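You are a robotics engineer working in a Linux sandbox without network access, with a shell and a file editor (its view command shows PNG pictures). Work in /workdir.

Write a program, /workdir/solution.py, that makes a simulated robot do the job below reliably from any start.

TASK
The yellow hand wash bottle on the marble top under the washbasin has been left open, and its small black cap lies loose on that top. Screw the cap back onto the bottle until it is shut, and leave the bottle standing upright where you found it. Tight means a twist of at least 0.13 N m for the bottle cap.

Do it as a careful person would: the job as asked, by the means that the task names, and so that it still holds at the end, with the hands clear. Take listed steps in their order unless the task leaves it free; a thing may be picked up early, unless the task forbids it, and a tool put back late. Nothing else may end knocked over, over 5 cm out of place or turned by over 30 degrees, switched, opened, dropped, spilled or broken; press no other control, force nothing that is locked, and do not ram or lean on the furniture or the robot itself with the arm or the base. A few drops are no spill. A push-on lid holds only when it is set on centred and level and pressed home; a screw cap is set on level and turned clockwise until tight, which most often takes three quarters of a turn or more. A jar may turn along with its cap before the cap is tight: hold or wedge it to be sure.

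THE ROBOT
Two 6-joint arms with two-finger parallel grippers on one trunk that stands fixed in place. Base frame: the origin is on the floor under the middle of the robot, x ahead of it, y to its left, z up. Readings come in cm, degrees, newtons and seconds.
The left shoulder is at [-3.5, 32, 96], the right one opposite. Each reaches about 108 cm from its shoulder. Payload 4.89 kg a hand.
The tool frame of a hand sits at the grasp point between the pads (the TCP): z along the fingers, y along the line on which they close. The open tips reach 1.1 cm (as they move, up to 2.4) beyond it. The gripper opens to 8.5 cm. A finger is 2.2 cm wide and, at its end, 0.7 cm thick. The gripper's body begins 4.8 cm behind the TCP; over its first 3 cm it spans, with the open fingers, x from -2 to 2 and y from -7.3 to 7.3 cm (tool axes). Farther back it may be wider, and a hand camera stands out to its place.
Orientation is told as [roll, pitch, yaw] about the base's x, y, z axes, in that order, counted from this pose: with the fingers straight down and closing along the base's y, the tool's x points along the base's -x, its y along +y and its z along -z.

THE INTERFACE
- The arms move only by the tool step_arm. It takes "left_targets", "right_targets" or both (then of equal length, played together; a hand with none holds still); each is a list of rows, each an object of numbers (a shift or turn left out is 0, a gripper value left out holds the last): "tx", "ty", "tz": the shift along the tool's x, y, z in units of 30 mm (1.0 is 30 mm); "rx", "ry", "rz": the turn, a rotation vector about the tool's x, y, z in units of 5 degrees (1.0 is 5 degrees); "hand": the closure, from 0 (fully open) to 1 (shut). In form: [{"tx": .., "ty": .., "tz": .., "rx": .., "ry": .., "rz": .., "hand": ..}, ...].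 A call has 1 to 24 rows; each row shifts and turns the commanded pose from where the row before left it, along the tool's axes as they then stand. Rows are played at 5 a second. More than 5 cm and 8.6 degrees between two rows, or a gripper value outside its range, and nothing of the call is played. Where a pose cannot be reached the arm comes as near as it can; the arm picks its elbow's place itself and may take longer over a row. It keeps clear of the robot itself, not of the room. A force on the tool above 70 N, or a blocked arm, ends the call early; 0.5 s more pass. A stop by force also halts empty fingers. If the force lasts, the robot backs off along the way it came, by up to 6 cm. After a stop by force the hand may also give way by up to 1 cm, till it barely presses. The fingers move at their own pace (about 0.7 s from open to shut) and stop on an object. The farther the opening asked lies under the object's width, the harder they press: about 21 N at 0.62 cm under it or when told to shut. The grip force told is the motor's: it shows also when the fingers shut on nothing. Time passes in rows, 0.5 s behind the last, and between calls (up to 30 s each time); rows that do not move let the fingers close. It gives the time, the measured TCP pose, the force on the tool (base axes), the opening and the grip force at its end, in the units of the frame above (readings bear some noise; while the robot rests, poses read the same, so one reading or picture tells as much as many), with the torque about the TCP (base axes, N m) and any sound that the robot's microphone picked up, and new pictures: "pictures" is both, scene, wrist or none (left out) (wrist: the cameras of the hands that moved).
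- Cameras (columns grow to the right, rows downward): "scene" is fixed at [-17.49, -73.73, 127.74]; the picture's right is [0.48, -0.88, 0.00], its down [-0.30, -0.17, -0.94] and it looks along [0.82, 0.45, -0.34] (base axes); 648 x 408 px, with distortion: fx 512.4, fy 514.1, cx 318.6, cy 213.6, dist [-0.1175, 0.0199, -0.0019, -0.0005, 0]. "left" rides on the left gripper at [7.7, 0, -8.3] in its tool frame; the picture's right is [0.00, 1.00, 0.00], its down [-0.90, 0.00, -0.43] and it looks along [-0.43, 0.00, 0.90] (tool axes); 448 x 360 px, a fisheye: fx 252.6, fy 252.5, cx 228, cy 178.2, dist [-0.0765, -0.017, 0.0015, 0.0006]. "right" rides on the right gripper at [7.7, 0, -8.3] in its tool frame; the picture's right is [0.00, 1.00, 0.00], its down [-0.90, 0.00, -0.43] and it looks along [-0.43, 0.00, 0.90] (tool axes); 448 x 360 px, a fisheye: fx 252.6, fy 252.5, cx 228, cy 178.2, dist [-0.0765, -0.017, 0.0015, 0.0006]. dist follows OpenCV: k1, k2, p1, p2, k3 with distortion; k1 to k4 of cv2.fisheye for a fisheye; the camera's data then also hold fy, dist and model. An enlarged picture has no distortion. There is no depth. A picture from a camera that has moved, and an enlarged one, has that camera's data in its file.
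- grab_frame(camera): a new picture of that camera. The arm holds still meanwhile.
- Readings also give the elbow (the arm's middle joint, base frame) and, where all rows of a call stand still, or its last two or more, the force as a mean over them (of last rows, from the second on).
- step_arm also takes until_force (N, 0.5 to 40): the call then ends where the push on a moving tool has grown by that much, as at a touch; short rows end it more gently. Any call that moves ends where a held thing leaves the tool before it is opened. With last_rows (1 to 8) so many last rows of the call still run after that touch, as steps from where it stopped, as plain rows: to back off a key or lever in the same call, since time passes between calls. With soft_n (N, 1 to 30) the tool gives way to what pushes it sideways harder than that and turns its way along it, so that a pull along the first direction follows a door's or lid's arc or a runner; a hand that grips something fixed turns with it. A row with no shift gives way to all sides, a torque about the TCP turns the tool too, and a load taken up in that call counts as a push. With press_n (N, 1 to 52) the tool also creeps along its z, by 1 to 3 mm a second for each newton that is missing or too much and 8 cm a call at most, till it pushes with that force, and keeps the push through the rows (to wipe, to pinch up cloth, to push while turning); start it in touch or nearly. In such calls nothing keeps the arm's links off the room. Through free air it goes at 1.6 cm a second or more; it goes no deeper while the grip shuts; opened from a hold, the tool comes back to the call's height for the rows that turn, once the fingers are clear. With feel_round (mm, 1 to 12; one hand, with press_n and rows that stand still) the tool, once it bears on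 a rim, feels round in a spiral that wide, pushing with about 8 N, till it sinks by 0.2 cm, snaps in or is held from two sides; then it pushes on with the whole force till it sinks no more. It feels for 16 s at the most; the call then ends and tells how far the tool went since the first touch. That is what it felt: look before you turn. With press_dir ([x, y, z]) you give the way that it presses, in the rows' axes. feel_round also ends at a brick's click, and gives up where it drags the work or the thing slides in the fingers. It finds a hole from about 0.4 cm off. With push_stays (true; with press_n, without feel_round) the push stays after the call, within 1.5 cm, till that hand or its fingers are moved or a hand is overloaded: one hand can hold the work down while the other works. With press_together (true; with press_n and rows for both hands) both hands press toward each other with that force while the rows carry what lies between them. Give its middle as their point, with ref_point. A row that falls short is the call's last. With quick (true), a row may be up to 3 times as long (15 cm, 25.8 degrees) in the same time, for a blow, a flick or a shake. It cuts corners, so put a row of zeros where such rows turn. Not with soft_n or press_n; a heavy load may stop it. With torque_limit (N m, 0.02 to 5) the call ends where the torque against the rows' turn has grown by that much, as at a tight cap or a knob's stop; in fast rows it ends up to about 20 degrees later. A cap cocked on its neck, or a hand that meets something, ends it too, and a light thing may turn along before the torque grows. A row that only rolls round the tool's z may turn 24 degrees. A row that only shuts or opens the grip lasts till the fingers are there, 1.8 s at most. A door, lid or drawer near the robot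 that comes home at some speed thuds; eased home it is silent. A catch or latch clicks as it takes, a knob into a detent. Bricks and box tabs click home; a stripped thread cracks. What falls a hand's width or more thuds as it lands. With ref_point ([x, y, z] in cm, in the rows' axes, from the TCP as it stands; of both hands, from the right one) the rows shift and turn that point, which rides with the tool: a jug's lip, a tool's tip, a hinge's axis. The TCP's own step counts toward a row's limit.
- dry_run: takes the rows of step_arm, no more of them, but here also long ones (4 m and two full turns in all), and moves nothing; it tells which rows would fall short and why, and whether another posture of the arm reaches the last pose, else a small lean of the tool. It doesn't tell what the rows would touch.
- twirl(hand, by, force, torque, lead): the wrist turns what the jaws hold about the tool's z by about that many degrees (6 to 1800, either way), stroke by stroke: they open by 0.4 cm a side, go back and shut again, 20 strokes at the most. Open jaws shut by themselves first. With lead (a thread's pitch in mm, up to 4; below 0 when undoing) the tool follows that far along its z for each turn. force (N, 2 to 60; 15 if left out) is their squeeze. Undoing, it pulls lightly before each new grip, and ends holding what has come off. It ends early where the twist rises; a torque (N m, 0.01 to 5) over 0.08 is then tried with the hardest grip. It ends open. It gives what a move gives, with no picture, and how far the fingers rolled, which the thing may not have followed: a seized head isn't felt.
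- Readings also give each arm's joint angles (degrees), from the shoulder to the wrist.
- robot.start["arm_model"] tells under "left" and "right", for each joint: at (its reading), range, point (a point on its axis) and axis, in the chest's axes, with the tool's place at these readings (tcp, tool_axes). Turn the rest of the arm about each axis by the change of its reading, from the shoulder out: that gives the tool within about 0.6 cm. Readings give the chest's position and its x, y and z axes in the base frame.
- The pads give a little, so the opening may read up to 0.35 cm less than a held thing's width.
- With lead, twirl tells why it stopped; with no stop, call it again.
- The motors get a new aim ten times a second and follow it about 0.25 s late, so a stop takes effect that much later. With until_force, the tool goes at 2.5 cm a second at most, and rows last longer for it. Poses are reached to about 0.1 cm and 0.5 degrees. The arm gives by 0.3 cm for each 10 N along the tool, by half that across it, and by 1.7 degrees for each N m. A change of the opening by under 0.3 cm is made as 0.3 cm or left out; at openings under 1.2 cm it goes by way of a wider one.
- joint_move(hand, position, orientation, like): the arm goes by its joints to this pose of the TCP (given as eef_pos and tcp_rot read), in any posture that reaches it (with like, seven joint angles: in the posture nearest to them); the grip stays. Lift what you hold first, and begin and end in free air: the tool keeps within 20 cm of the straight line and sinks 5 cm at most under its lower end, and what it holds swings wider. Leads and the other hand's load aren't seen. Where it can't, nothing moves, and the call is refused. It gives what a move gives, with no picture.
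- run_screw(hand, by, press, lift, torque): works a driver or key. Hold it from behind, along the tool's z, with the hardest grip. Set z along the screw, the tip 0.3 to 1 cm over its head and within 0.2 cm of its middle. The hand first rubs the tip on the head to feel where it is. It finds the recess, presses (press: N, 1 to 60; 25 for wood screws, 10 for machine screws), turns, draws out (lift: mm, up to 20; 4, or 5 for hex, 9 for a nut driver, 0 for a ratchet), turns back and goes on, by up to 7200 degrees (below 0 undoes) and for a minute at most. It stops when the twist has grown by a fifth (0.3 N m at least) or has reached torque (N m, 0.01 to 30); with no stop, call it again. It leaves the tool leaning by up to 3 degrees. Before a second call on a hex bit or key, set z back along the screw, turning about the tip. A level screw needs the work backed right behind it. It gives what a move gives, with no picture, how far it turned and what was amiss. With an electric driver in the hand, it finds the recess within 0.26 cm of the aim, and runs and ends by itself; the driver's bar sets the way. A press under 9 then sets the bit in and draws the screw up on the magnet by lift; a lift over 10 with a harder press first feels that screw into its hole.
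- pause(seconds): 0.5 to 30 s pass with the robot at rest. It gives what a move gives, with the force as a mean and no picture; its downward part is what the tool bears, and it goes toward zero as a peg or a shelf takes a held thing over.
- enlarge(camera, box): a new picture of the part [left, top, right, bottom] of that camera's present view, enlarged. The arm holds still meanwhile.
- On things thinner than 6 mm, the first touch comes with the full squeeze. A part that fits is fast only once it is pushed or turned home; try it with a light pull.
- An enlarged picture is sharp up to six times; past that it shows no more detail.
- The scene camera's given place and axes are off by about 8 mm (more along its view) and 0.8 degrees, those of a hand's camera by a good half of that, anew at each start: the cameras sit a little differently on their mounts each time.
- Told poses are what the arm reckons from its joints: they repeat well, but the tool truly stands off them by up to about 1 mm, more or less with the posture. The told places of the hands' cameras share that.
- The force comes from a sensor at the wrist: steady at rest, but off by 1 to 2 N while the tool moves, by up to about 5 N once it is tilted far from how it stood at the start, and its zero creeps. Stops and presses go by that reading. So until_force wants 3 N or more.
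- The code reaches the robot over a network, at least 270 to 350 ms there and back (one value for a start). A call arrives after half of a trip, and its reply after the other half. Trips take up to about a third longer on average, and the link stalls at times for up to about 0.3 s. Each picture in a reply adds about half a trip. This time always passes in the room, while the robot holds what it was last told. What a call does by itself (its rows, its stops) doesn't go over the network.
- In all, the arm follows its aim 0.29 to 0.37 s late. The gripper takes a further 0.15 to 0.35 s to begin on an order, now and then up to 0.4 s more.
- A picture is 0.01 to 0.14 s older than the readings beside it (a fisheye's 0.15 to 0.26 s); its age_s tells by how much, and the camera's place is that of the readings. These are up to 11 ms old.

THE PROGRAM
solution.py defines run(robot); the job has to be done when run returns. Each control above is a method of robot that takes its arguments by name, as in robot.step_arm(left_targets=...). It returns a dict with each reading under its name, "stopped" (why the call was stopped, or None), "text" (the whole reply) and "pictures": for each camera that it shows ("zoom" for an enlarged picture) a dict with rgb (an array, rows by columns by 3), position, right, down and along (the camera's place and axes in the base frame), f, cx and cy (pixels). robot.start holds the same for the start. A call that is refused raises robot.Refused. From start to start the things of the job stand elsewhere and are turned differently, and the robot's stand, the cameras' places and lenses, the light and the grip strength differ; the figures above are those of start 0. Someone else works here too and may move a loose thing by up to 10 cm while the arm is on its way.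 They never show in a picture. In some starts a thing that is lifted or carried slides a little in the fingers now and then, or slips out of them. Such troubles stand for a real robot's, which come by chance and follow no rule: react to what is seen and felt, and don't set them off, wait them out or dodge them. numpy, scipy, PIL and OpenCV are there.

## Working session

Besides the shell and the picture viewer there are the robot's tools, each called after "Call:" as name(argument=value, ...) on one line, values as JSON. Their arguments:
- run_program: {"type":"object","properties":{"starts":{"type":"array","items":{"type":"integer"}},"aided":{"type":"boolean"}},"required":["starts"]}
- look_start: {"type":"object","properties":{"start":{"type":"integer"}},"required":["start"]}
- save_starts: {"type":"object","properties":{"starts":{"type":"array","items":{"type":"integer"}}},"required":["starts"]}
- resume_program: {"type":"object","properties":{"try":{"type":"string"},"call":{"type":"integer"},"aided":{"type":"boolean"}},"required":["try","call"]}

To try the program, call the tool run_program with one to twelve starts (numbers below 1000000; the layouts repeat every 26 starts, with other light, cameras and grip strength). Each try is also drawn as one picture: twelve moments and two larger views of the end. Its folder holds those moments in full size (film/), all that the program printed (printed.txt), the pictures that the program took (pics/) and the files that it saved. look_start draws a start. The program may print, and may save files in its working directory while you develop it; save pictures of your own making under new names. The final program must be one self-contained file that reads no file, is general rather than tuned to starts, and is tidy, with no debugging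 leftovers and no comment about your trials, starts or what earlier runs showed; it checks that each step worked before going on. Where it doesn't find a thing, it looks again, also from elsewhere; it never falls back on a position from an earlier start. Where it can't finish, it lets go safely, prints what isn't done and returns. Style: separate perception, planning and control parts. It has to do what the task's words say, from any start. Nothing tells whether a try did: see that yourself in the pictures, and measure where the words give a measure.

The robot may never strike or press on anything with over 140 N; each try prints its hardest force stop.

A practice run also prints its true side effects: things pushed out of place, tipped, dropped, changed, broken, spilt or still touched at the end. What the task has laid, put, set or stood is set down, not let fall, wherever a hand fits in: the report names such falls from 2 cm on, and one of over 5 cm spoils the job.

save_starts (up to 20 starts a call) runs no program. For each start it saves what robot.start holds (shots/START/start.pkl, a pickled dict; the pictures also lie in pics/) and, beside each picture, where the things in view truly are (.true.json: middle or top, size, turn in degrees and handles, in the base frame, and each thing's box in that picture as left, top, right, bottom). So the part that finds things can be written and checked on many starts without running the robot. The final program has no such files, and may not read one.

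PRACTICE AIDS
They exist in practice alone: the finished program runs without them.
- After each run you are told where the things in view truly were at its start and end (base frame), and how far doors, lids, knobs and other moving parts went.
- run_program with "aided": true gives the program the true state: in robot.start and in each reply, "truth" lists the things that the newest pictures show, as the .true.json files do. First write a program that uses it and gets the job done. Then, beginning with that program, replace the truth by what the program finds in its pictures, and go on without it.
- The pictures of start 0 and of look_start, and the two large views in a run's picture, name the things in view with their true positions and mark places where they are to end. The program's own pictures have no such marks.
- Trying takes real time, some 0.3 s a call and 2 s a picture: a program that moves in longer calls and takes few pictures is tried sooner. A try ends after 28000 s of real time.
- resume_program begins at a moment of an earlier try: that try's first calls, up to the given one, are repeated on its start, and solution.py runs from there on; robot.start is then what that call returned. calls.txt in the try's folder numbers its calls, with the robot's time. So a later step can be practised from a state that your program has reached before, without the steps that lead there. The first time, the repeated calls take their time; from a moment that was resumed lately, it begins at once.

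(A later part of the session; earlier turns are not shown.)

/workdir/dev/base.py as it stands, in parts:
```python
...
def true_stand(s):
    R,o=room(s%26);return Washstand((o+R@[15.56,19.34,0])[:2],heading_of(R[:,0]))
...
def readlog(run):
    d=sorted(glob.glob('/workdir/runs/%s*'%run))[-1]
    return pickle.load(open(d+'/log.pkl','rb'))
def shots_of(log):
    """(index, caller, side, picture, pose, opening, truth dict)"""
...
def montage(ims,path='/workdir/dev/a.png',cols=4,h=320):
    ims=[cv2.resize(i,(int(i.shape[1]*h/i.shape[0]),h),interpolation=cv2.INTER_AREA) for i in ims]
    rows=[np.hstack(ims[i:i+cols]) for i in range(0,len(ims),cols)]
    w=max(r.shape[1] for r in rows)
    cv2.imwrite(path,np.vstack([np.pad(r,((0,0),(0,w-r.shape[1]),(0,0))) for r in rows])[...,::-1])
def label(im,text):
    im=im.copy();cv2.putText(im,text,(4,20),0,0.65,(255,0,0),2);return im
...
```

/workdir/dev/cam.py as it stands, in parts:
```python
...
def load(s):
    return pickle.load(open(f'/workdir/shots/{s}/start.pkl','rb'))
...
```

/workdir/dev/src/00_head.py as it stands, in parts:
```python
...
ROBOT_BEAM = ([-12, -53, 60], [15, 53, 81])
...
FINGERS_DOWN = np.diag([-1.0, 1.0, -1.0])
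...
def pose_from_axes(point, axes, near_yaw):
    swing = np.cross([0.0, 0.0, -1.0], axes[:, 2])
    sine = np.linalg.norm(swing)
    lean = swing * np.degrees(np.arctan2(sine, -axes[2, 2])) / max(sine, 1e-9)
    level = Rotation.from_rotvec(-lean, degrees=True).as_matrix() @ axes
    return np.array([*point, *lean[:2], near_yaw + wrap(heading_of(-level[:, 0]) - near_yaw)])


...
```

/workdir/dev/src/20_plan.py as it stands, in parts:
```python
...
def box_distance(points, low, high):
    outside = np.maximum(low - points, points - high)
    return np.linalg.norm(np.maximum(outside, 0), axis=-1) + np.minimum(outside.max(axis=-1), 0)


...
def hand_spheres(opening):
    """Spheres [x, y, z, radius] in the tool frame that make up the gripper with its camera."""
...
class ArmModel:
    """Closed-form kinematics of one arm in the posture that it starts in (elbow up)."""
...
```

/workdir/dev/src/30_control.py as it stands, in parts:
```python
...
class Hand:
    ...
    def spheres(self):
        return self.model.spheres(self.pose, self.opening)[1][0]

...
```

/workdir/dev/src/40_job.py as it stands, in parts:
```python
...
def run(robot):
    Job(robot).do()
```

```bash
cd /workdir; cat dev/logger.py dev/base.py dev/pics.py dev/calls.py
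```

```text
# ---- development logging
import pickle, sys, traceback
np.set_printoptions(suppress=True, precision=3, linewidth=200)
class Logged:
    def __init__(s, robot):
        s.r = robot; s.start = robot.start; s.Refused = robot.Refused; s.log = [('start', {}, 'start', robot.start)]; s.last = {}; s.rel = {}
    def __getattr__(s, name):
        f = getattr(s.r, name)
        def call(**k):
            r = f(**k)
            fr = sys._getframe(1); names = []
            while fr and len(names) < 8:
                names.append(fr.f_code.co_name); fr = fr.f_back
            s.log.append((name, k, '<'.join(names), r))
            for t in r.get('truth') or []:
                if 'bottle' in t['name']:
                    now = np.array([*t['centre'], t['tilt']]); old = s.last.get(t['name'])
                    held = [h for h in ('left', 'right') if 1.5 < r.get(h + '_gripper_width', 9) < 2.8 and r[h + '_finger_force'] > 5]
                    if held:
                        h = held[0]; ax = Rotation.from_euler("xyz", r[h + "_tcp_rot"], degrees=True).as_matrix() @ FINGERS_DOWN
                        rel = np.array([*((now[:3] - r[h + '_eef_pos']) @ ax), t['tilt'] / 10]); o = s.rel.get(t['name'])
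                        if np.hypot(*(now[:2] - r[h + '_eef_pos'][:2])) < 3:
                            if o is None or np.abs(rel - o)[[2, 3]].max() > 0.17 or np.abs(rel - o).max() > 0.27:
                                print('      INHAND', len(s.log) - 1, r.get('time_s'), t['name'][-3:], rel.round(2), names[3:5]); s.rel[t['name']] = rel
                            s.last[t['name']] = now
                            continue
                    elif 'left_gripper_width' in r: s.rel = {}
                    if old is None or np.abs(now - old).max() > 0.25:
                        print('      TRUTH', len(s.log) - 1, r.get('time_s'), t['name'][-3:], t['centre'], t['yaw'], t['tilt'])
                    s.last[t['name']] = now
            if r.get('stopped') and 'until_force' not in k: print('      STOP', len(s.log) - 1, r['stopped'][:150])
            if r.get('sound'): print('      SOUND', len(s.log) - 1, r['sound'])
            return r
        return call
_run = run
def run(robot):
    L = Logged(robot)
    try: _run(L)
    except Exception: traceback.print_exc(file=sys.stdout)
    finally: pickle.dump(L.log, open('log.pkl', 'wb'))
import sys,glob,time,os,pickle; sys.path.insert(0,'/workdir/dev')
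from cam import load,truth,room
exec(''.join(open(f).read() for f in sorted(glob.glob('/workdir/dev/src/[0-3]*.py'))))
np.set_printoptions(suppress=True,precision=2,linewidth=220)
SHOTS=sorted((int(s) for s in os.listdir('/workdir/shots') if s.isdigit()),key=lambda s:(s%26,s))
def true_stand(s):
    R,o=room(s%26);return Washstand((o+R@[15.56,19.34,0])[:2],heading_of(R[:,0]))
def start_views(d):
    sp=[]
    for side in ('left','right'):
        A=ArmModel(d,side);sp.append(A.spheres(np.array([*d[side+'_eef_pos'],0,0,0.]),8.5)[1][0])
    sp=np.vstack(sp);vs=[]
    for k in ('scene','left','right'):
        v=View(d['pictures'][k]);v.mask_spheres(sp);vs.append(v)
    return vs
def readlog(run):
    d=sorted(glob.glob('/workdir/runs/%s*'%run))[-1]
    return pickle.load(open(d+'/log.pkl','rb'))
def shots_of(log):
    """(index, caller, side, picture, pose, opening, truth dict)"""
    out=[];last=log[0][3];tr={}
    for i,(name,k,who,r) in enumerate(log):
        if 'left_tcp_rot' in r: last=r
        for t in r.get('truth') or []:
            if 'bottle' in t['name']: tr={**tr,('cap' if 'cap' in t['name'] else 'bottle'):t}
        if name in('grab_frame','enlarge'):
            side=k['camera'];p=r['pictures']['zoom' if name=='enlarge' else side]
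            if side=='scene': out.append(dict(i=i,who=who,side=side,p=p,view=View(p),truth=tr,name=name));continue
            ax=Rotation.from_euler('xyz',last[side+'_tcp_rot'],degrees=True).as_matrix()@FINGERS_DOWN
            pose=pose_from_axes(last[side+'_eef_pos'],ax,0.)
            out.append(dict(i=i,who=who,side=side,p=p,pose=pose,opening=last[side+'_gripper_width'],view=View(p,ax),truth=tr,name=name))
    return out
def montage(ims,path='/workdir/dev/a.png',cols=4,h=320):
    ims=[cv2.resize(i,(int(i.shape[1]*h/i.shape[0]),h),interpolation=cv2.INTER_AREA) for i in ims]
    rows=[np.hstack(ims[i:i+cols]) for i in range(0,len(ims),cols)]
    w=max(r.shape[1] for r in rows)
    cv2.imwrite(path,np.vstack([np.pad(r,((0,0),(0,w-r.shape[1]),(0,0))) for r in rows])[...,::-1])
def label(im,text):
    im=im.copy();cv2.putText(im,text,(4,20),0,0.65,(255,0,0),2);return im
def draw(im,pts,col,r=1):
    for u in pts:
        if np.isfinite(u).all(): cv2.circle(im,(int(u[0]*16),int(u[1]*16)),16*r,col,-1,cv2.LINE_AA,4)
    return im
exec(open('/workdir/dev/base.py').read())
S=shots_of(readlog(sys.argv[1]))
a,b=(int(sys.argv[2]),int(sys.argv[3])) if len(sys.argv)>2 else (0,10**6)
S=[s for s in S if a<=s['i']<=b][:20]
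montage([label(s['p']['rgb'],'%d %s'%(s['i'],s['who'].split('<')[2][:14])) for s in S],cols=5 if len(S)>12 else 4,h=270 if len(S)>12 else 320)
exec(open('/workdir/dev/base.py').read())
log=readlog(sys.argv[1]);side=sys.argv[2];a,b=int(sys.argv[3]),int(sys.argv[4])
for i,(name,k,who,r) in enumerate(log):
    if a<=i<=b and 'left_tcp_rot' in r:
        t={('cap' if 'cap' in x['name'] else 'bot'):(x['centre'],x['yaw'],x['tilt']) for x in r.get('truth') or [] if 'bottle' in x['name']}
        w=[x for x in who.split('<') if x not in('step','play','rest')]
        print(i,r['time_s'],'<'.join(w[:2]),r[side+'_eef_pos'],r[side+'_tcp_rot'],'F',r[side+'_wrist_force'],r.get(side+'_mean force',''),'T',r[side+'_torque'],r[side+'_gripper_width'],r[side+'_finger_force'],t.get('cap'),t.get('bot'),(r['stopped'] or '')[:30])
```

```bash
cd /workdir; ls runs/019_start2; cat runs/019_start2/printed.txt | cut -c1-260 | head -60; cat runs/019_start2/calls.txt | cut -c1-200 | sed -n 60,110p
```

```text
calls.txt
film
film.png
log.pkl
pics
printed.txt
solution.py
plan WorkPlan(capper='left', holder='right', capping_spot=array([81.781, -1.655]), holding_spot=array([81.781, -1.655]))
      TRUTH 1 6.9 tle [86.9, -1.2, 85.0] 45.0 0
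      TRUTH 1 6.9 cap [70.0, 0.0, 77.3] 0.0 0
glance [87.438 -1.435] [70.564 -0.282]
calibrated [70.053  0.041] [ 0.045  0.37  -0.277 -0.262 -0.27   0.008] 0.006745556414873777
glance [87.063 -1.152] [70.088  0.034]
stand Washstand(centre=array([85.431, 19.277]), yaw=np.float64(-0.3405741058268152))
plan WorkPlan(capper='right', holder='left', capping_spot=array([82.307, -1.605]), holding_spot=array([82.307, -1.605]))
glance [87.022 -0.793] [69.84   0.337]
calibrated [69.944  0.046] [ 0.163 -0.151  0.362  0.063  0.036  0.037] 0.0043616131747288706
glance [87.021 -1.093] [70.007  0.004]
stand Washstand(centre=array([85.237, 19.321]), yaw=np.float64(-0.2828424122651097))
plan WorkPlan(capper='right', holder='left', capping_spot=array([82.884, -1.568]), holding_spot=array([82.884, -1.568]))
glance [86.89  -1.042] [69.87   0.093]
      INHAND 43 95.9 tle [2.87 0.05 8.68 0.  ] ['carry_bottle', 'put_cap_on']
set down True [-4.169 -0.447  0.162  0.105  0.207  0.324]
plan WorkPlan(capper='right', holder='left', capping_spot=array([82.852, -1.59 ]), holding_spot=array([82.852, -1.59 ]))
glance [82.893 -1.51 ] [70.022  0.009]
cap [69.942  0.039 76.6  ] [0.08  0.006 0.299 0.283 0.235 0.419] 0.010989480910435202
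      INHAND 64 132.9 cap [-0.08  0.01  1.9   0.  ] ['pick_cap', 'put_cap_on']
      INHAND 65 136.4 tle [ 0.06 -0.02 12.11  0.  ] ['travel', 'measure_neck']
glance [82.727 -1.605] None
flanks 0.8408472639958567
neck [82.699 -1.609]
held [-0.176  0.029  2.538]
      INHAND 79 154.9 tle [-0.1  -0.04 11.49  0.  ] ['settle', 'set_cap_on']
      INHAND 81 159.6 tle [-0.13  0.03 10.15  0.  ] ['set_cap_on', 'put_cap_on']
held [-0.207  0.063  2.561]
peck [-0.069 -0.002 -0.811]
      INHAND 87 168.2 tle [-0.01 -0.01 10.21  0.  ] ['start_thread', 'tighten']
      INHAND 87 168.2 cap [-0.04 -0.01  1.91  0.  ] ['start_thread', 'tighten']
      INHAND 88 173.7 tle [-0.04 -0.05 10.01  0.  ] ['tighten', 'do']
Setback: the left hand did not arrive (it fell short).
glance [82.698 -1.554] None
glance [82.674 -1.604] None
      INHAND 115 226.7 tle [0.1  0.01 9.09 0.  ] ['carry_bottle', 'return_to_bottle']
      INHAND 115 226.7 cap [0.03 0.05 0.99 0.  ] ['carry_bottle', 'return_to_bottle']
set down True [-10.258   4.594   0.05   -0.223   0.019  -0.309]
glance [72.403  3.056] None
flanks 0.8772458323996503
neck [72.359  2.956]
      INHAND 136 263.1 tle [-0.05  0.08 10.04  0.  ] ['start_thread', 'tighten']
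      INHAND 136 263.1 cap [-0.03  0.05  1.94  0.  ] ['start_thread', 'tighten']
Setback: the left hand did not arrive (it fell short).
glance [72.369  2.993] None
glance [72.403  2.937] None
flanks 0.8833722823869462
neck [72.351  2.973]
      INHAND 165 311.2 tle [ 0.02  0.05 10.02  0.  ] ['start_thread', 'tighten']
      INHAND 165 311.2 cap [0.01 0.04 1.92 0.  ] ['start_thread', 'tighten']
Setback: the left hand did not arrive (it fell short).
glance [72.382  2.898] None
glance [72.394  2.972] None
flanks 0.885513894856501
neck [72.326  2.976]
      INHAND 194 359.8 tle [-0.01  0.07 10.01  0.  ] ['start_thread', 'tighten']
      INHAND 194 359.8 cap [-0.01  0.05  1.91  0.  ] ['start_thread', 'tighten']
Setback: the left hand did not arrive (it fell short).
glance [72.374  2.933] None
glance [72.41   2.912] None
60 127.3 s pause
61 127.6 s enlarge
62 129.2 s step_arm
63 131.3 s step_arm
64 132.9 s step_arm
65 136.4 s step_arm
66 137.8 s pause
67 138.2 s grab_frame
68 139.7 s step_arm
69 141.1 s pause
70 141.4 s enlarge
71 144.5 s step_arm
72 145.9 s pause
73 146.2 s enlarge
74 149.4 s step_arm
75 150.8 s pause
76 151.2 s enlarge
77 153.0 s pause
78 153.3 s enlarge
79 154.9 s step_arm
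80 156.5 s step_arm
81 159.6 s step_arm
82 160.9 s pause
83 161.3 s enlarge
84 163.1 s step_arm
85 165.5 s step_arm
86 166.6 s step_arm
87 168.2 s step_arm
88 173.7 s step_arm
89 175.1 s step_arm
90 176.8 s step_arm
91 183.1 s step_arm
92 184.6 s step_arm
93 186.6 s step_arm
94 188.5 s step_arm
95 190.6 s step_arm
96 192.3 s step_arm
97 194.4 s step_arm
98 195.6 s step_arm
99 197.2 s step_arm
100 197.5 s grab_frame
101 199.0 s pause
102 199.4 s grab_frame
103 200.9 s pause
104 201.2 s grab_frame
105 207.6 s step_arm
106 209.3 s step_arm
107 210.5 s step_arm
108 216.0 s step_arm
109 217.4 s pause
110 217.8 s grab_frame
```

```bash
cd /workdir; cat > dev/q.py <<'E'
exec(open('/workdir/dev/base.py').read())
log=readlog('019_start2')
for i in range(88,99):
    name,k,who,r=log[i]
    print(i,name,who,[ (kk,len(v) if isinstance(v,list) else v) for kk,v in k.items()])
    print('   ',r['left_eef_pos'],r['left_tcp_rot'],r['left_joint angles'],'|',r['right_eef_pos'],r['right_tcp_rot'])
    print('   ',[l for l in r['text'].split('\n') if not l.startswith(('left_','right_','chest','time'))][:4])
E
python dev/q.py | cut -c1-600
```

```text
88 step_arm step<play<start_thread<tighten<do<run<run<<module> [('right_targets', 23), ('press_n', 9.0)]
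    [45.88, 41.99, 113.07] [-0.2, 0.0, 0.0] [-19.7, -15.8, 0.0, 105.3, 89.3, 89.8, -19.7] | [82.67, -1.67, 95.01] [0.4, 0.0, -70.9]
    ["right joints allow a turn about the tool's z of: [80.0, -260.0]"]
89 step_arm step<play<move<start_thread<tighten<do<run<run [('right_targets', 2)]
    [45.89, 41.99, 113.06] [-0.2, 0.0, 0.0] [-19.7, -15.8, 0.0, 105.3, 89.3, 89.8, -19.7] | [82.66, -1.67, 95.02] [0.4, 0.0, -71.0]
    ["right joints allow a turn about the tool's z of: [80.0, -260.0]"]
90 step_arm step<set_opening<screw_home<tighten<do<run<run<<module> [('left_targets', 1)]
    [45.87, 41.99, 113.07] [-0.2, 0.0, 0.0] [-19.7, -15.9, 0.0, 105.3, 89.3, 89.8, -19.7] | [82.66, -1.67, 95.02] [0.3, 0.0, -71.0]
    ["left joints allow a turn about the tool's z of: [150.0, -190.0]"]
91 step_arm step<play<move<travel<screw_home<tighten<do<run [('left_targets', 24)]
    [72.14, -3.21, 89.45] [6.2, -64.5, 47.3] [40.4, 58.3, 0.0, 57.2, 106.1, 154.2, 97.5] | [82.65, -1.67, 95.01] [0.3, 0.0, -71.0]
    ["left joints allow a turn about the tool's z of: [0.0, -70.0]"]
92 step_arm step<play<move<travel<screw_home<tighten<do<run [('left_targets', 3)]
    [78.06, -7.92, 88.14] [-0.9, -69.7, 55.1] [40.7, 75.0, 0.0, 27.2, 89.4, 159.1, 104.0] | [82.65, -1.67, 95.01] [0.3, 0.0, -71.0]
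    ["left joints allow a turn about the tool's z of: [0.0, -70.0]"]
93 step_arm step<play<feel<screw_home<tighten<do<run<run [('left_targets', 16), ('until_force', 6.0)]
    [78.95, -6.7, 87.47] [-1.1, -69.7, 55.1] [39.8, 74.3, 0.0, 30.3, 94.7, 159.4, 101.0] | [82.65, -1.66, 95.01] [0.3, 0.0, -71.0]
    ["left hand out of reach, approached as far as the arm can: row 5 (row 5: the arm would meet the robot's body; short by 0.5 cm and 0.0 degrees)", "left joints allow a turn about the tool's z of: [0.0, -70.0]"]
94 step_arm step<set_opening<grip<screw_home<tighten<do<run<run [('left_targets', 1)]
    [78.98, -6.69, 87.46] [-0.8, -69.9, 54.8] [39.8, 74.5, 0.0, 30.1, 94.4, 159.6, 101.1] | [82.65, -1.66, 95.01] [0.3, 0.0, -71.0]
    ["left joints allow a turn about the tool's z of: [270.0, -70.0]"]
95 step_arm step<set_opening<screw_home<tighten<do<run<run<<module> [('right_targets', 1)]
    [78.99, -6.7, 87.44] [-0.7, -69.9, 54.8] [39.8, 74.5, 0.0, 30.1, 94.4, 159.6, 101.1] | [82.65, -1.66, 95.01] [0.4, 0.0, -71.0]
    ["right joints allow a turn about the tool's z of: [80.0, -260.0]"]
96 step_arm step<set_opening<back_off<screw_home<tighten<do<run<run [('left_targets', 1)]
    [78.99, -6.7, 87.45] [-0.8, -69.9, 54.8] [39.8, 74.5, 0.0, 30.1, 94.4, 159.6, 101.1] | [82.65, -1.66, 95.02] [0.4, 0.0, -71.0]
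    ["left joints allow a turn about the tool's z of: [0.0, -70.0]"]
97 step_arm step<play<move<back_off<screw_home<tighten<do<run [('left_targets', 6)]
    [75.09, -12.04, 89.86] [-0.8, -69.9, 54.8] [44.0, 80.0, 0.0, 12.6, 71.9, 158.4, 112.3] | [82.64, -1.66, 95.03] [0.4, 0.0, -71.0]
    ["left joints allow a turn about the tool's z of: [10.0, -60.0]"]
98 step_arm step<set_opening<back_off<tighten<do<run<run<<module> [('right_targets', 1)]
    [75.09, -12.01, 89.83] [-0.8, -69.9, 54.8] [44.0, 80.0, 0.0, 12.4, 71.8, 158.5, 112.4] | [82.65, -1.66, 95.02] [0.4, 0.0, -71.0]
    ["right joints allow a turn about the tool's z of: [80.0, -260.0]"]
```

View /workdir/runs/019_start2/film.png

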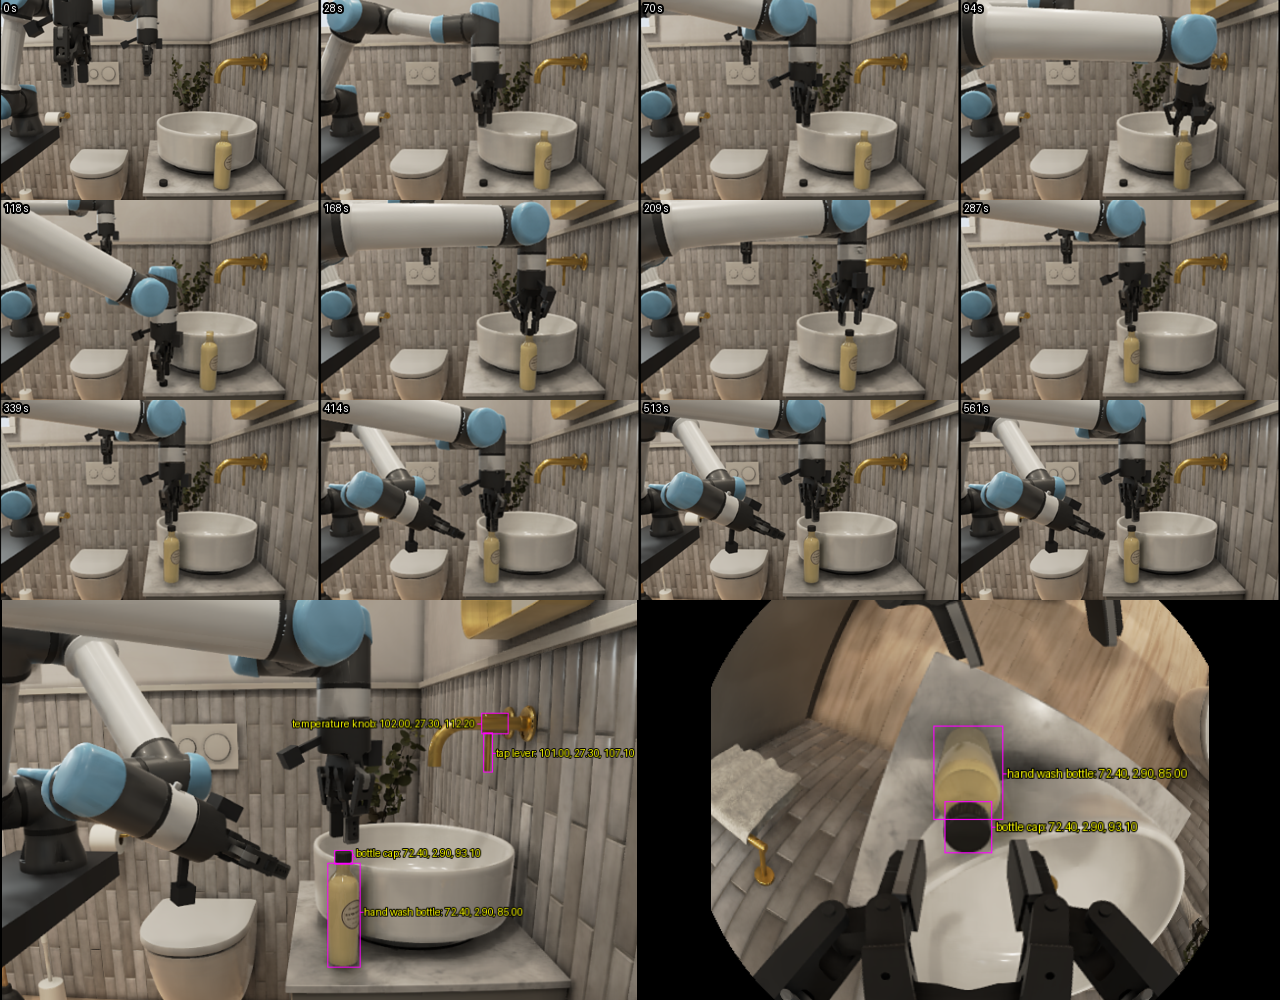

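```bash
cd /workdir; cat > dev/q.py <<'E'
exec(open('/workdir/dev/base.py').read())
for d in sorted(glob.glob('/workdir/runs/*/log.pkl')):
  try: log=pickle.load(open(d,'rb'))
  except Exception as e: continue
  for i,x in enumerate(log):
    if len(x)!=4: break
    name,k,who,r=x
    if not isinstance(r,dict) or 'text' not in r: continue
    ls=[l for l in r['text'].split('\n') if 'out of reach' in l or 'would meet' in l]
    if ls:
        s='left' if 'left_targets' in k else 'right'
        print(d.split('/')[-2],i,who[:50],r[s+'_eef_pos'],r[s+'_tcp_rot'],r[s+'_joint angles'],ls[0][50:200])
E
python dev/q.py | cut -c1-400
```

```text
019_start2 93 step<play<feel<screw_home<tighten<do<run<run [78.95, -6.7, 87.47] [-1.1, -69.7, 55.1] [39.8, 74.3, 0.0, 30.3, 94.7, 159.4, 101.0] rm can: row 5 (row 5: the arm would meet the robot's body; short by 0.5 cm and 0.0 degrees)
019_start2 138 step<play<move<travel<screw_home<tighten<do<run [60.95, 0.93, 92.8] [11.0, -59.4, 32.0] [43.1, 39.3, 0.0, 89.7, 132.8, 149.9, 79.1] rm can: row 19 (row 19: the arm would meet the robot's body; short by 2.6 cm and 4.0 degrees)
019_start2 167 step<play<move<travel<screw_home<tighten<do<run [60.91, 1.12, 92.98] [11.2, -59.3, 31.6] [43.0, 39.0, 0.0, 90.1, 133.4, 149.9, 78.5] rm can: row 19 (row 19: the arm would meet the robot's body; short by 2.7 cm and 4.0 degrees)
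019_start2 196 step<play<move<travel<screw_home<tighten<do<run [61.03, 1.05, 92.78] [10.4, -59.5, 32.5] [43.0, 39.3, 0.0, 90.0, 133.6, 150.0, 78.9] rm can: row 18 (row 18: the arm would meet the robot's body; short by 2.3 cm and 3.0 degrees)
019_start2 225 step<play<move<travel<screw_home<tighten<do<run [60.94, 1.24, 92.97] [11.0, -59.1, 31.7] [42.9, 38.8, 0.0, 90.3, 133.7, 149.7, 78.2] rm can: row 19 (row 19: the arm would meet the robot's body; short by 2.7 cm and 4.0 degrees)
019_start2 254 step<play<move<travel<screw_home<tighten<do<run [60.89, 1.22, 92.93] [11.3, -59.2, 31.2] [42.9, 38.9, 0.0, 90.4, 134.1, 149.7, 77.8] rm can: row 19 (row 19: the arm would meet the robot's body; short by 2.7 cm and 4.0 degrees)
019_start2 283 step<play<move<travel<screw_home<tighten<do<run [61.01, 1.08, 92.86] [10.9, -59.3, 32.0] [42.9, 39.1, 0.0, 89.9, 133.4, 149.8, 78.6] rm can: row 19 (row 19: the arm would meet the robot's body; short by 2.7 cm and 4.0 degrees)
019_start2 312 step<play<move<travel<screw_home<tighten<do<run [60.95, 1.21, 92.98] [10.8, -59.3, 32.0] [42.9, 38.9, 0.0, 90.2, 133.6, 149.8, 78.5] rm can: row 19 (row 19: the arm would meet the robot's body; short by 2.7 cm and 4.0 degrees)
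```

```bash
cd /workdir; cat > dev/q.py <<'E'
exec(open('/workdir/dev/base.py').read())
log=readlog('019_start2')
A=ArmModel(log[0][3],'left');B=ArmModel(log[0][3],'right')
print(A.upper,A.fore,A.offset,A.link,A.tool,A.ranges)
def pose(r,s,near):
    ax=Rotation.from_euler('xyz',r[s+'_tcp_rot'],degrees=True).as_matrix()@FINGERS_DOWN
    return pose_from_axes(r[s+'_eef_pos'],ax,near)
for i in (91,92,93,97,138,167):
    r=log[i][3];p=pose(r,'left',30);j,s=A.spheres(p,r['left_gripper_width']);s=s[0]
    n=len(hand_spheres(1));h,a=s[:n],s[n:]
    D=np.linalg.norm(h[:,None,:3]-a[None,:,:3],axis=-1)-h[:,None,3]-a[None,:,3]
    print(i,p,j[0])
    Dh=D[:n-4][:,:20];k=np.unravel_index(Dh.argmin(),Dh.shape);print('  self',Dh.min(),k,hand_spheres(r['left_gripper_width'])[k[0]])
    o=B.spheres(pose(r,'right',0),r['right_gripper_width'])[1][0]
    D=np.linalg.norm(s[:,None,:3]-o[None,:,:3],axis=-1)-s[:,None,3]-o[None,:,3];k=np.unravel_index(D.argmin(),D.shape)
    print('  other',D.min(),k,n,s[k[0]],o[k[1]])
    print('  beam',(box_distance(s[:,:3],*ROBOT_BEAM)-s[:,3]).min())
E
python dev/q.py | cut -c1-400
```

```text
42.50503178046687 39.20559960073333 13.404277 10.001336000000007 24.200996999999997 [[-165.  165.]
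 [ -90.  107.]
 [  18.  159.]
 [ -61.  268.]
 [  20.  160.]
 [-170.  170.]]
91 [ 72.14  -3.21  89.45  52.42 -37.86  51.21] [ 40.37  58.29  57.22 106.04 154.28  97.54]
  self 1.6620845736003398 (np.int64(29), np.int64(19)) [-0.8   5.53 -7.95  1.2 ]
  other 5.942842383612406 (np.int64(0), np.int64(0)) 47 [75.98 -4.04 89.33  0.35] [81.41 -2.89 92.97  0.35]
  beam 8.5
92 [ 78.06  -7.92  88.14  56.49 -40.83  54.47] [ 40.74  74.94  27.23  89.22 159.15 104.16]
  self 1.1863277738324882 (np.int64(29), np.int64(19)) [-0.8   5.53 -7.95  1.2 ]
  other 6.526655203487239 (np.int64(1), np.int64(0)) 47 [76.13 -4.51 88.31  0.35] [81.41 -2.89 92.97  0.35]
  beam 8.5
93 [ 78.95  -6.7   87.47  56.34 -41.04  54.33] [ 39.77  74.29  30.38  94.77 159.38 100.97]
  self 0.9224336053512969 (np.int64(29), np.int64(19)) [-0.8   5.53 -7.95  1.2 ]
  other 6.149703485449233 (np.int64(1), np.int64(2)) 47 [77.03 -3.28 87.64  0.35] [80.92 -1.46 92.97  0.35]
  beam 8.5
97 [ 75.09 -12.04  89.86  56.51 -41.14  54.24] [ 43.99  79.99  12.47  71.79 158.45 112.37]
  self 0.8241104173262022 (np.int64(39), np.int64(19)) [ -4.2   1.  -11.3   1.3]
  other 6.482985861074166 (np.int64(70), np.int64(61)) 47 [ 54.98 -23.92 101.71   5.  ] [ 54.17 -25.55 118.59   5.5 ]
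  beam 8.5
138 [ 60.95   0.93  92.8   42.24 -42.64  38.29] [ 43.08  39.31  89.65 132.76 149.95  79.18]
  self 1.5307243659972096 (np.int64(29), np.int64(19)) [-0.8   5.53 -7.95  1.2 ]
  other 6.369619761368498 (np.int64(34), np.int64(33)) 47 [ 57.64  -4.41 101.02   1.3 ] [ 65.68  -0.78 104.46   1.8 ]
  beam 8.5
167 [ 60.91   1.12  92.98  42.07 -42.71  37.99] [ 42.97  38.96  90.08 133.28 149.85  78.52]
  self 1.5243292454127468 (np.int64(29), np.int64(19)) [-0.8   5.53 -7.95  1.2 ]
  other 6.215197934266999 (np.int64(34), np.int64(33)) 47 [ 57.6   -4.21 101.2    1.3 ] [ 65.68  -0.87 104.4    1.8 ]
  beam 8.5
```

```bash
cd /workdir; head -30 runs/019_start3/printed.txt | cut -c1-250; python dev/calls.py 019_start3 right 30 38 | cut -c1-330;  python dev/calls.py 019_start3 left 30 38 | cut -c1-330; cat > dev/q.py <<'E'
exec(open('/workdir/dev/base.py').read())
log=readlog('019_start3')
print(log[35][3]['text'][-900:])
k=log[35][1];print(np.array([list(r.values()) for r in list(k.values())[0]]))
print(true_stand(3))
E
python dev/q.py
```

```text
plan WorkPlan(capper='right', holder='left', capping_spot=array([84.181, -7.079]), holding_spot=array([79.511, -6.94 ]))
      TRUTH 1 7.0 tle [83.3, -6.1, 85.0] -24.0 0
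      TRUTH 3 12.3 cap [65.0, -5.0, 77.3] 0.0 0
glance [83.549 -6.702] [65.188 -5.648]
calibrated [65.036 -4.972] [-0.54   0.022 -0.013 -0.303 -0.033 -0.103] 0.00677613628771976
glance [83.488 -6.066] [65.108 -5.01 ]
stand Washstand(centre=array([80.449, 14.266]), yaw=np.float64(-0.48182037862890426))
plan WorkPlan(capper='right', holder='left', capping_spot=array([83.488, -6.066]), holding_spot=array([78.773, -6.621]))
glance [83.46  -6.086] [65.111 -5.025]
cap [65.039 -4.978 76.6  ] [-0.394  0.124  0.029 -0.13  -0.331  0.047] 0.02128169637524357
      INHAND 34 67.3 cap [0.04 0.01 1.86 0.1 ] ['pick_cap', 'put_cap_on']
      STOP 35 stopped in row 10 (right hand): the held thing left the tool; the commanded pose is now the measured one
Setback: the right hand did not arrive (stopped in row 10 (right hand): the held thing left the tool; the commanded pose is now the measured one).
plan None
glance [83.347 -6.14 ] None
plan None
glance [83.365 -6.153] None
plan None
glance [83.373 -6.146] None
plan None
glance [83.36  -6.144] None
plan None
glance [83.378 -6.145] None
plan None
glance [83.376 -6.147] None
Setback: no way was found to bring cap and bottle together.
plan None
glance [83.341 -6.139] None
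plan None
glance [83.357 -6.145] None
30 61.6 close_up<sight_cap [65.11, -4.98, 81.17] [-0.1, -0.1, 20.9] F [-0.2, 0.0, 0.5] [-0.12, -0.11, 0.33] T [0.0, 0.0, -0.02] 3.76 0.1 ([65.0, -5.0, 77.3], 0.0, 0) ([83.3, -6.1, 85.0], -24.0, 0) 
32 63.4 move<pick_cap [65.04, -4.99, 80.95] [-0.1, -0.1, 20.9] F [0.2, -0.4, 0.2]  T [0.06, 0.03, -0.02] 3.76 0.1 ([65.0, -5.0, 77.3], 0.0, 0) ([83.3, -6.1, 85.0], -24.0, 0) 
33 65.6 feel<pick_cap [65.04, -4.98, 79.15] [-0.1, -0.1, 20.9] F [0.2, -0.1, 0.8]  T [0.02, 0.05, -0.01] 3.76 0.0 ([65.0, -5.0, 77.3], 0.0, 0) ([83.3, -6.1, 85.0], -24.0, 0) 
34 67.3 set_opening<grip [65.04, -4.99, 79.16] [-0.1, -0.1, 20.9] F [0.3, 0.0, 0.7] [0.09, -0.19, 0.72] T [0.0, 0.06, 0.0] 2.44 36.2 ([65.0, -5.0, 77.3], 0.0, 1) ([83.3, -6.1, 85.0], -24.0, 0) 
35 70.0 move<travel [70.99, -5.32, 97.08] [0.0, 0.2, 21.5] F [-0.3, 0.0, 0.2]  T [0.0, 0.0, 0.0] 0.0 28.7 None ([83.3, -6.1, 85.0], -24.0, 0) stopped in row 10 (right hand)
36 71.8 set_opening<back_off [71.01, -5.31, 97.06] [-0.1, 0.1, 21.4] F [-0.4, -0.4, -0.1] [-0.25, -0.1, 0.03] T [0.05, -0.04, 0.0] 3.8 0.1 None ([83.3, -6.1, 85.0], -24.0, 0) 
37 73.3 move<back_off [71.02, -5.33, 100.09] [-0.1, 0.1, 21.4] F [0.2, -0.4, -0.1]  T [0.07, 0.06, -0.01] 3.8 0.1 None ([83.3, -6.1, 85.0], -24.0, 0) 
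30 61.6 close_up<sight_cap [45.98, 42.06, 113.01] [0.0, 0.0, 0.0] F [-0.3, 0.6, -0.5] [-0.32, 0.52, -0.4] T [-0.07, -0.04, -0.03] 8.52 0.1 ([65.0, -5.0, 77.3], 0.0, 0) ([83.3, -6.1, 85.0], -24.0, 0) 
32 63.4 move<pick_cap [45.98, 42.06, 113.01] [0.0, 0.0, 0.0] F [-0.4, 0.5, -0.3]  T [-0.06, -0.05, -0.02] 8.52 0.0 ([65.0, -5.0, 77.3], 0.0, 0) ([83.3, -6.1, 85.0], -24.0, 0) 
33 65.6 feel<pick_cap [45.98, 42.06, 113.01] [0.0, 0.0, 0.0] F [-0.2, 0.5, -0.5]  T [-0.07, -0.03, -0.03] 8.52 0.0 ([65.0, -5.0, 77.3], 0.0, 0) ([83.3, -6.1, 85.0], -24.0, 0) 
34 67.3 set_opening<grip [45.98, 42.06, 113.01] [0.0, 0.0, 0.0] F [-0.3, 0.6, -0.3] [-0.36, 0.47, -0.41] T [-0.08, -0.03, -0.03] 8.52 0.1 ([65.0, -5.0, 77.3], 0.0, 1) ([83.3, -6.1, 85.0], -24.0, 0) 
35 70.0 move<travel [45.95, 42.06, 113.02] [0.0, 0.0, 0.0] F [-0.5, 0.4, -0.1]  T [-0.07, -0.06, -0.03] 8.52 0.1 None ([83.3, -6.1, 85.0], -24.0, 0) stopped in row 10 (right hand)
36 71.8 set_opening<back_off [45.98, 42.06, 113.01] [0.0, 0.0, 0.0] F [-0.2, 0.6, 0.0] [-0.29, 0.57, 0.04] T [-0.09, -0.02, -0.02] 8.52 0.1 None ([83.3, -6.1, 85.0], -24.0, 0) 
37 73.3 move<back_off [45.98, 42.06, 113.01] [0.0, 0.0, 0.0] F [-0.4, 0.5, -0.1]  T [-0.08, -0.05, -0.03] 8.52 0.1 None ([83.3, -6.1, 85.0], -24.0, 0) 
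time_s: 70.0
left_eef_pos: [45.95, 42.06, 113.02]
left_tcp_rot: [0.0, 0.0, 0.0]
left_wrist_force: [-0.5, 0.4, -0.1]
left_torque: [-0.07, -0.06, -0.03]
left_gripper_width: 8.52
left_finger_force: 0.1
left_joint angles: [-19.6, -15.8, 0.0, 105.3, 89.5, 90.0, -19.6]
left_elbow: [-4.61, 37.52, 136.89]
right_eef_pos: [70.99, -5.32, 97.08]
right_tcp_rot: [0.0, 0.2, 21.5]
right_wrist_force: [-0.3, 0.0, 0.2]
right_torque: [0.0, 0.0, 0.0]
right_gripper_width: 0.0
right_finger_force: 28.7
right_joint angles: [19.1, 36.6, 0.0, 66.4, 102.8, 90.0, -2.4]
right_elbow: [29.68, -33.1, 130.1]
right joints allow a turn about the tool's z of: [170.0, -170.0]
chest position: [-0.02, -0.01, 96.0]
chest axes: [[1.0, 0.0, 0.0002], [0.0, 1.0, 0.0], [-0.0002, 0.0, 1.0]]
heard: thud, thud
stopped in row 10 (right hand): the held thing left the tool; the commanded pose is now the measured one
[[ 0.    0.   -0.85  0.    0.    0.  ]
 [ 0.    0.   -0.85  0.    0.    0.  ]
 [ 0.    0.   -0.85  0.    0.    0.  ]
 [ 0.    0.   -0.85  0.    0.    0.  ]
 [ 0.    0.   -0.85  0.    0.    0.  ]
 [ 0.    0.   -0.85  0.    0.    0.  ]
 [ 0.    0.   -0.85  0.    0.    0.  ]
 [-0.8  -0.36  0.    0.    0.   -0.07]
 [-0.8  -0.37  0.    0.    0.   -0.07]
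 [-0.8  -0.37  0.    0.    0.   -0.07]
 [-0.79 -0.38  0.    0.    0.   -0.07]
 [-0.79 -0.38  0.    0.    0.   -0.07]
 [-0.79 -0.39  0.    0.    0.   -0.07]
 [-0.79 -0.39  0.    0.    0.   -0.07]]
Washstand(centre=array([80.56, 14.34]), yaw=np.float64(0.0))
```

View /workdir/runs/019_start3/film.png

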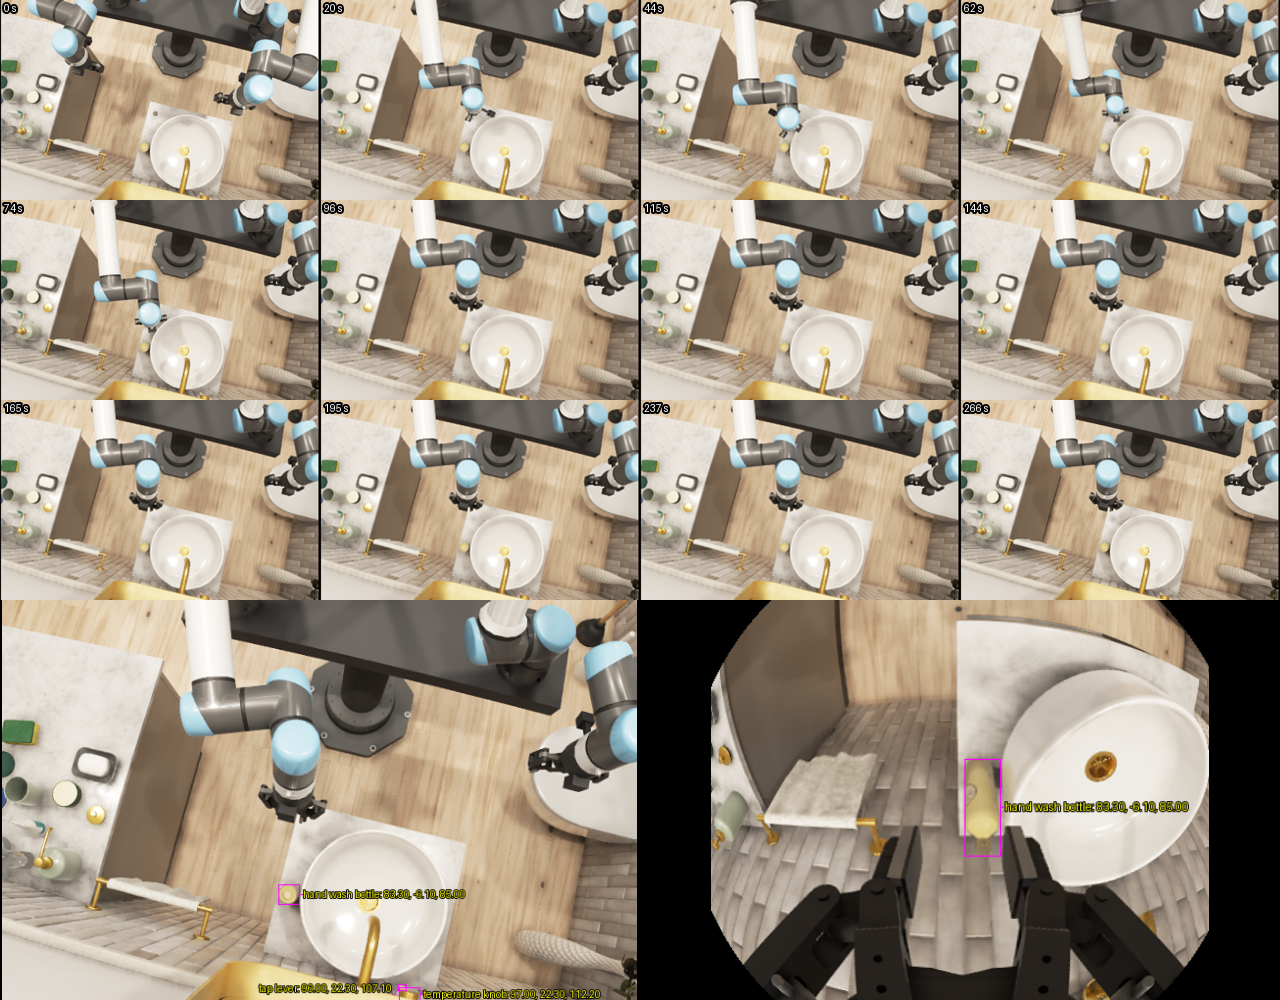

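```bash
cd /workdir; head -12 runs/019_start5/printed.txt | cut -c1-200; tail -32 runs/019_start6/printed.txt | cut -c1-200|head -24; cat > dev/q.py <<'E'
exec(open('/workdir/dev/base.py').read())
ims=[]
for run,n in(('019_start5',4),('019_start6',8)):
    S=[s for s in shots_of(readlog(run)) if s['name']=='grab_frame' and 'carry_bottle' in s['who']][:n]
    for s in S:
        ims.append(label(s['p']['rgb'],run[-1]+' %d'%s['i']));print(run,s['i'],s['pose'],s['truth']['bottle']['centre'])
montage(ims,h=300)
E
python dev/q.py
```

```text
plan WorkPlan(capper='left', holder='right', capping_spot=array([77.498,  8.426]), holding_spot=array([77.498,  8.426]))
      TRUTH 1 6.4 tle [81.3, 10.3, 85.0] -10.0 0
      TRUTH 3 11.8 cap [60.0, 10.0, 77.3] 0.0 0
glance [82.28  10.648] [60.377 10.39 ]
calibrated [59.975 10.12 ] [ 0.192  0.205  0.554 -0.241  0.152 -0.039] 0.005263274351299311
glance [81.544 10.408] [60.044 10.125]
stand Washstand(centre=array([75.452, 29.365]), yaw=np.float64(-0.3869770975815136))
plan WorkPlan(capper='left', holder='right', capping_spot=array([79.061,  8.441]), holding_spot=array([79.061,  8.441]))
Setback: the bottle is no longer where it was.
plan WorkPlan(capper='left', holder='right', capping_spot=array([78.311,  8.446]), holding_spot=array([78.311,  8.446]))
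Setback: the bottle is no longer where it was.
plan WorkPlan(capper='left', holder='right', capping_spot=array([78.311,  8.446]), holding_spot=array([78.311,  8.446]))
glance [ 41.539 -49.475] None
Setback: the bottle does not stay in one place.
glance [ 43.754 -48.836] None
glance [ 41.477 -49.466] None
glance [ 43.764 -48.413] None
glance [ 41.536 -49.434] None
Setback: the bottle does not stay in one place.
glance [ 43.721 -48.811] None
glance [ 41.521 -49.491] None
glance [ 43.913 -48.871] None
glance [ 41.529 -49.461] None
Setback: the bottle does not stay in one place.
glance [ 43.764 -48.863] None
glance [ 41.533 -49.442] None
glance [ 43.716 -48.849] None
glance [ 41.489 -49.48 ] None
Setback: the bottle does not stay in one place.
glance [ 43.49  -48.509] None
glance [ 41.543 -49.466] None
glance [ 43.955 -48.818] None
glance [ 41.534 -49.423] None
Setback: the bottle does not stay in one place.
glance [ 43.692 -48.841] None
glance [ 41.55  -49.438] None
019_start5 23 [ 80.8   12.    97.85 -17.73  -9.26 -62.96] [81.3, 10.3, 85.0]
019_start5 32 [ 79.46  10.84  97.83 -17.93  -8.86 -63.98] [81.3, 10.3, 85.0]
019_start5 41 [ 79.46  10.84  97.84 -17.93  -8.86 -63.98] [81.3, 10.3, 85.0]
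019_start5 50 [ 79.46  10.84  97.84 -17.93  -8.86 -63.98] [81.3, 10.3, 85.0]
019_start6 102 [ 41.21 -49.3   97.97  -0.04   0.09  26.3 ] [41.4, -49.5, 85.0]
019_start6 105 [ 43.54 -48.53  98.04  -0.03   0.09  19.2 ] [41.4, -49.5, 85.0]
019_start6 108 [ 41.52 -49.36  98.01  -0.09   0.18  26.3 ] [41.4, -49.5, 85.0]
019_start6 111 [ 43.53 -48.54  98.04  -0.07   0.19  19.2 ] [41.4, -49.5, 85.0]
019_start6 120 [ 42.11 -49.4   98.02  -0.09   0.18  26.9 ] [41.4, -49.5, 85.0]
019_start6 123 [ 43.53 -48.72  98.03  -0.07   0.19  19.3 ] [41.4, -49.5, 85.0]
019_start6 126 [ 41.52 -49.4   97.97  -0.04   0.09  26.4 ] [41.4, -49.5, 85.0]
019_start6 129 [ 43.62 -48.63  97.99  -0.03   0.09  19.5 ] [41.4, -49.5, 85.0]
```

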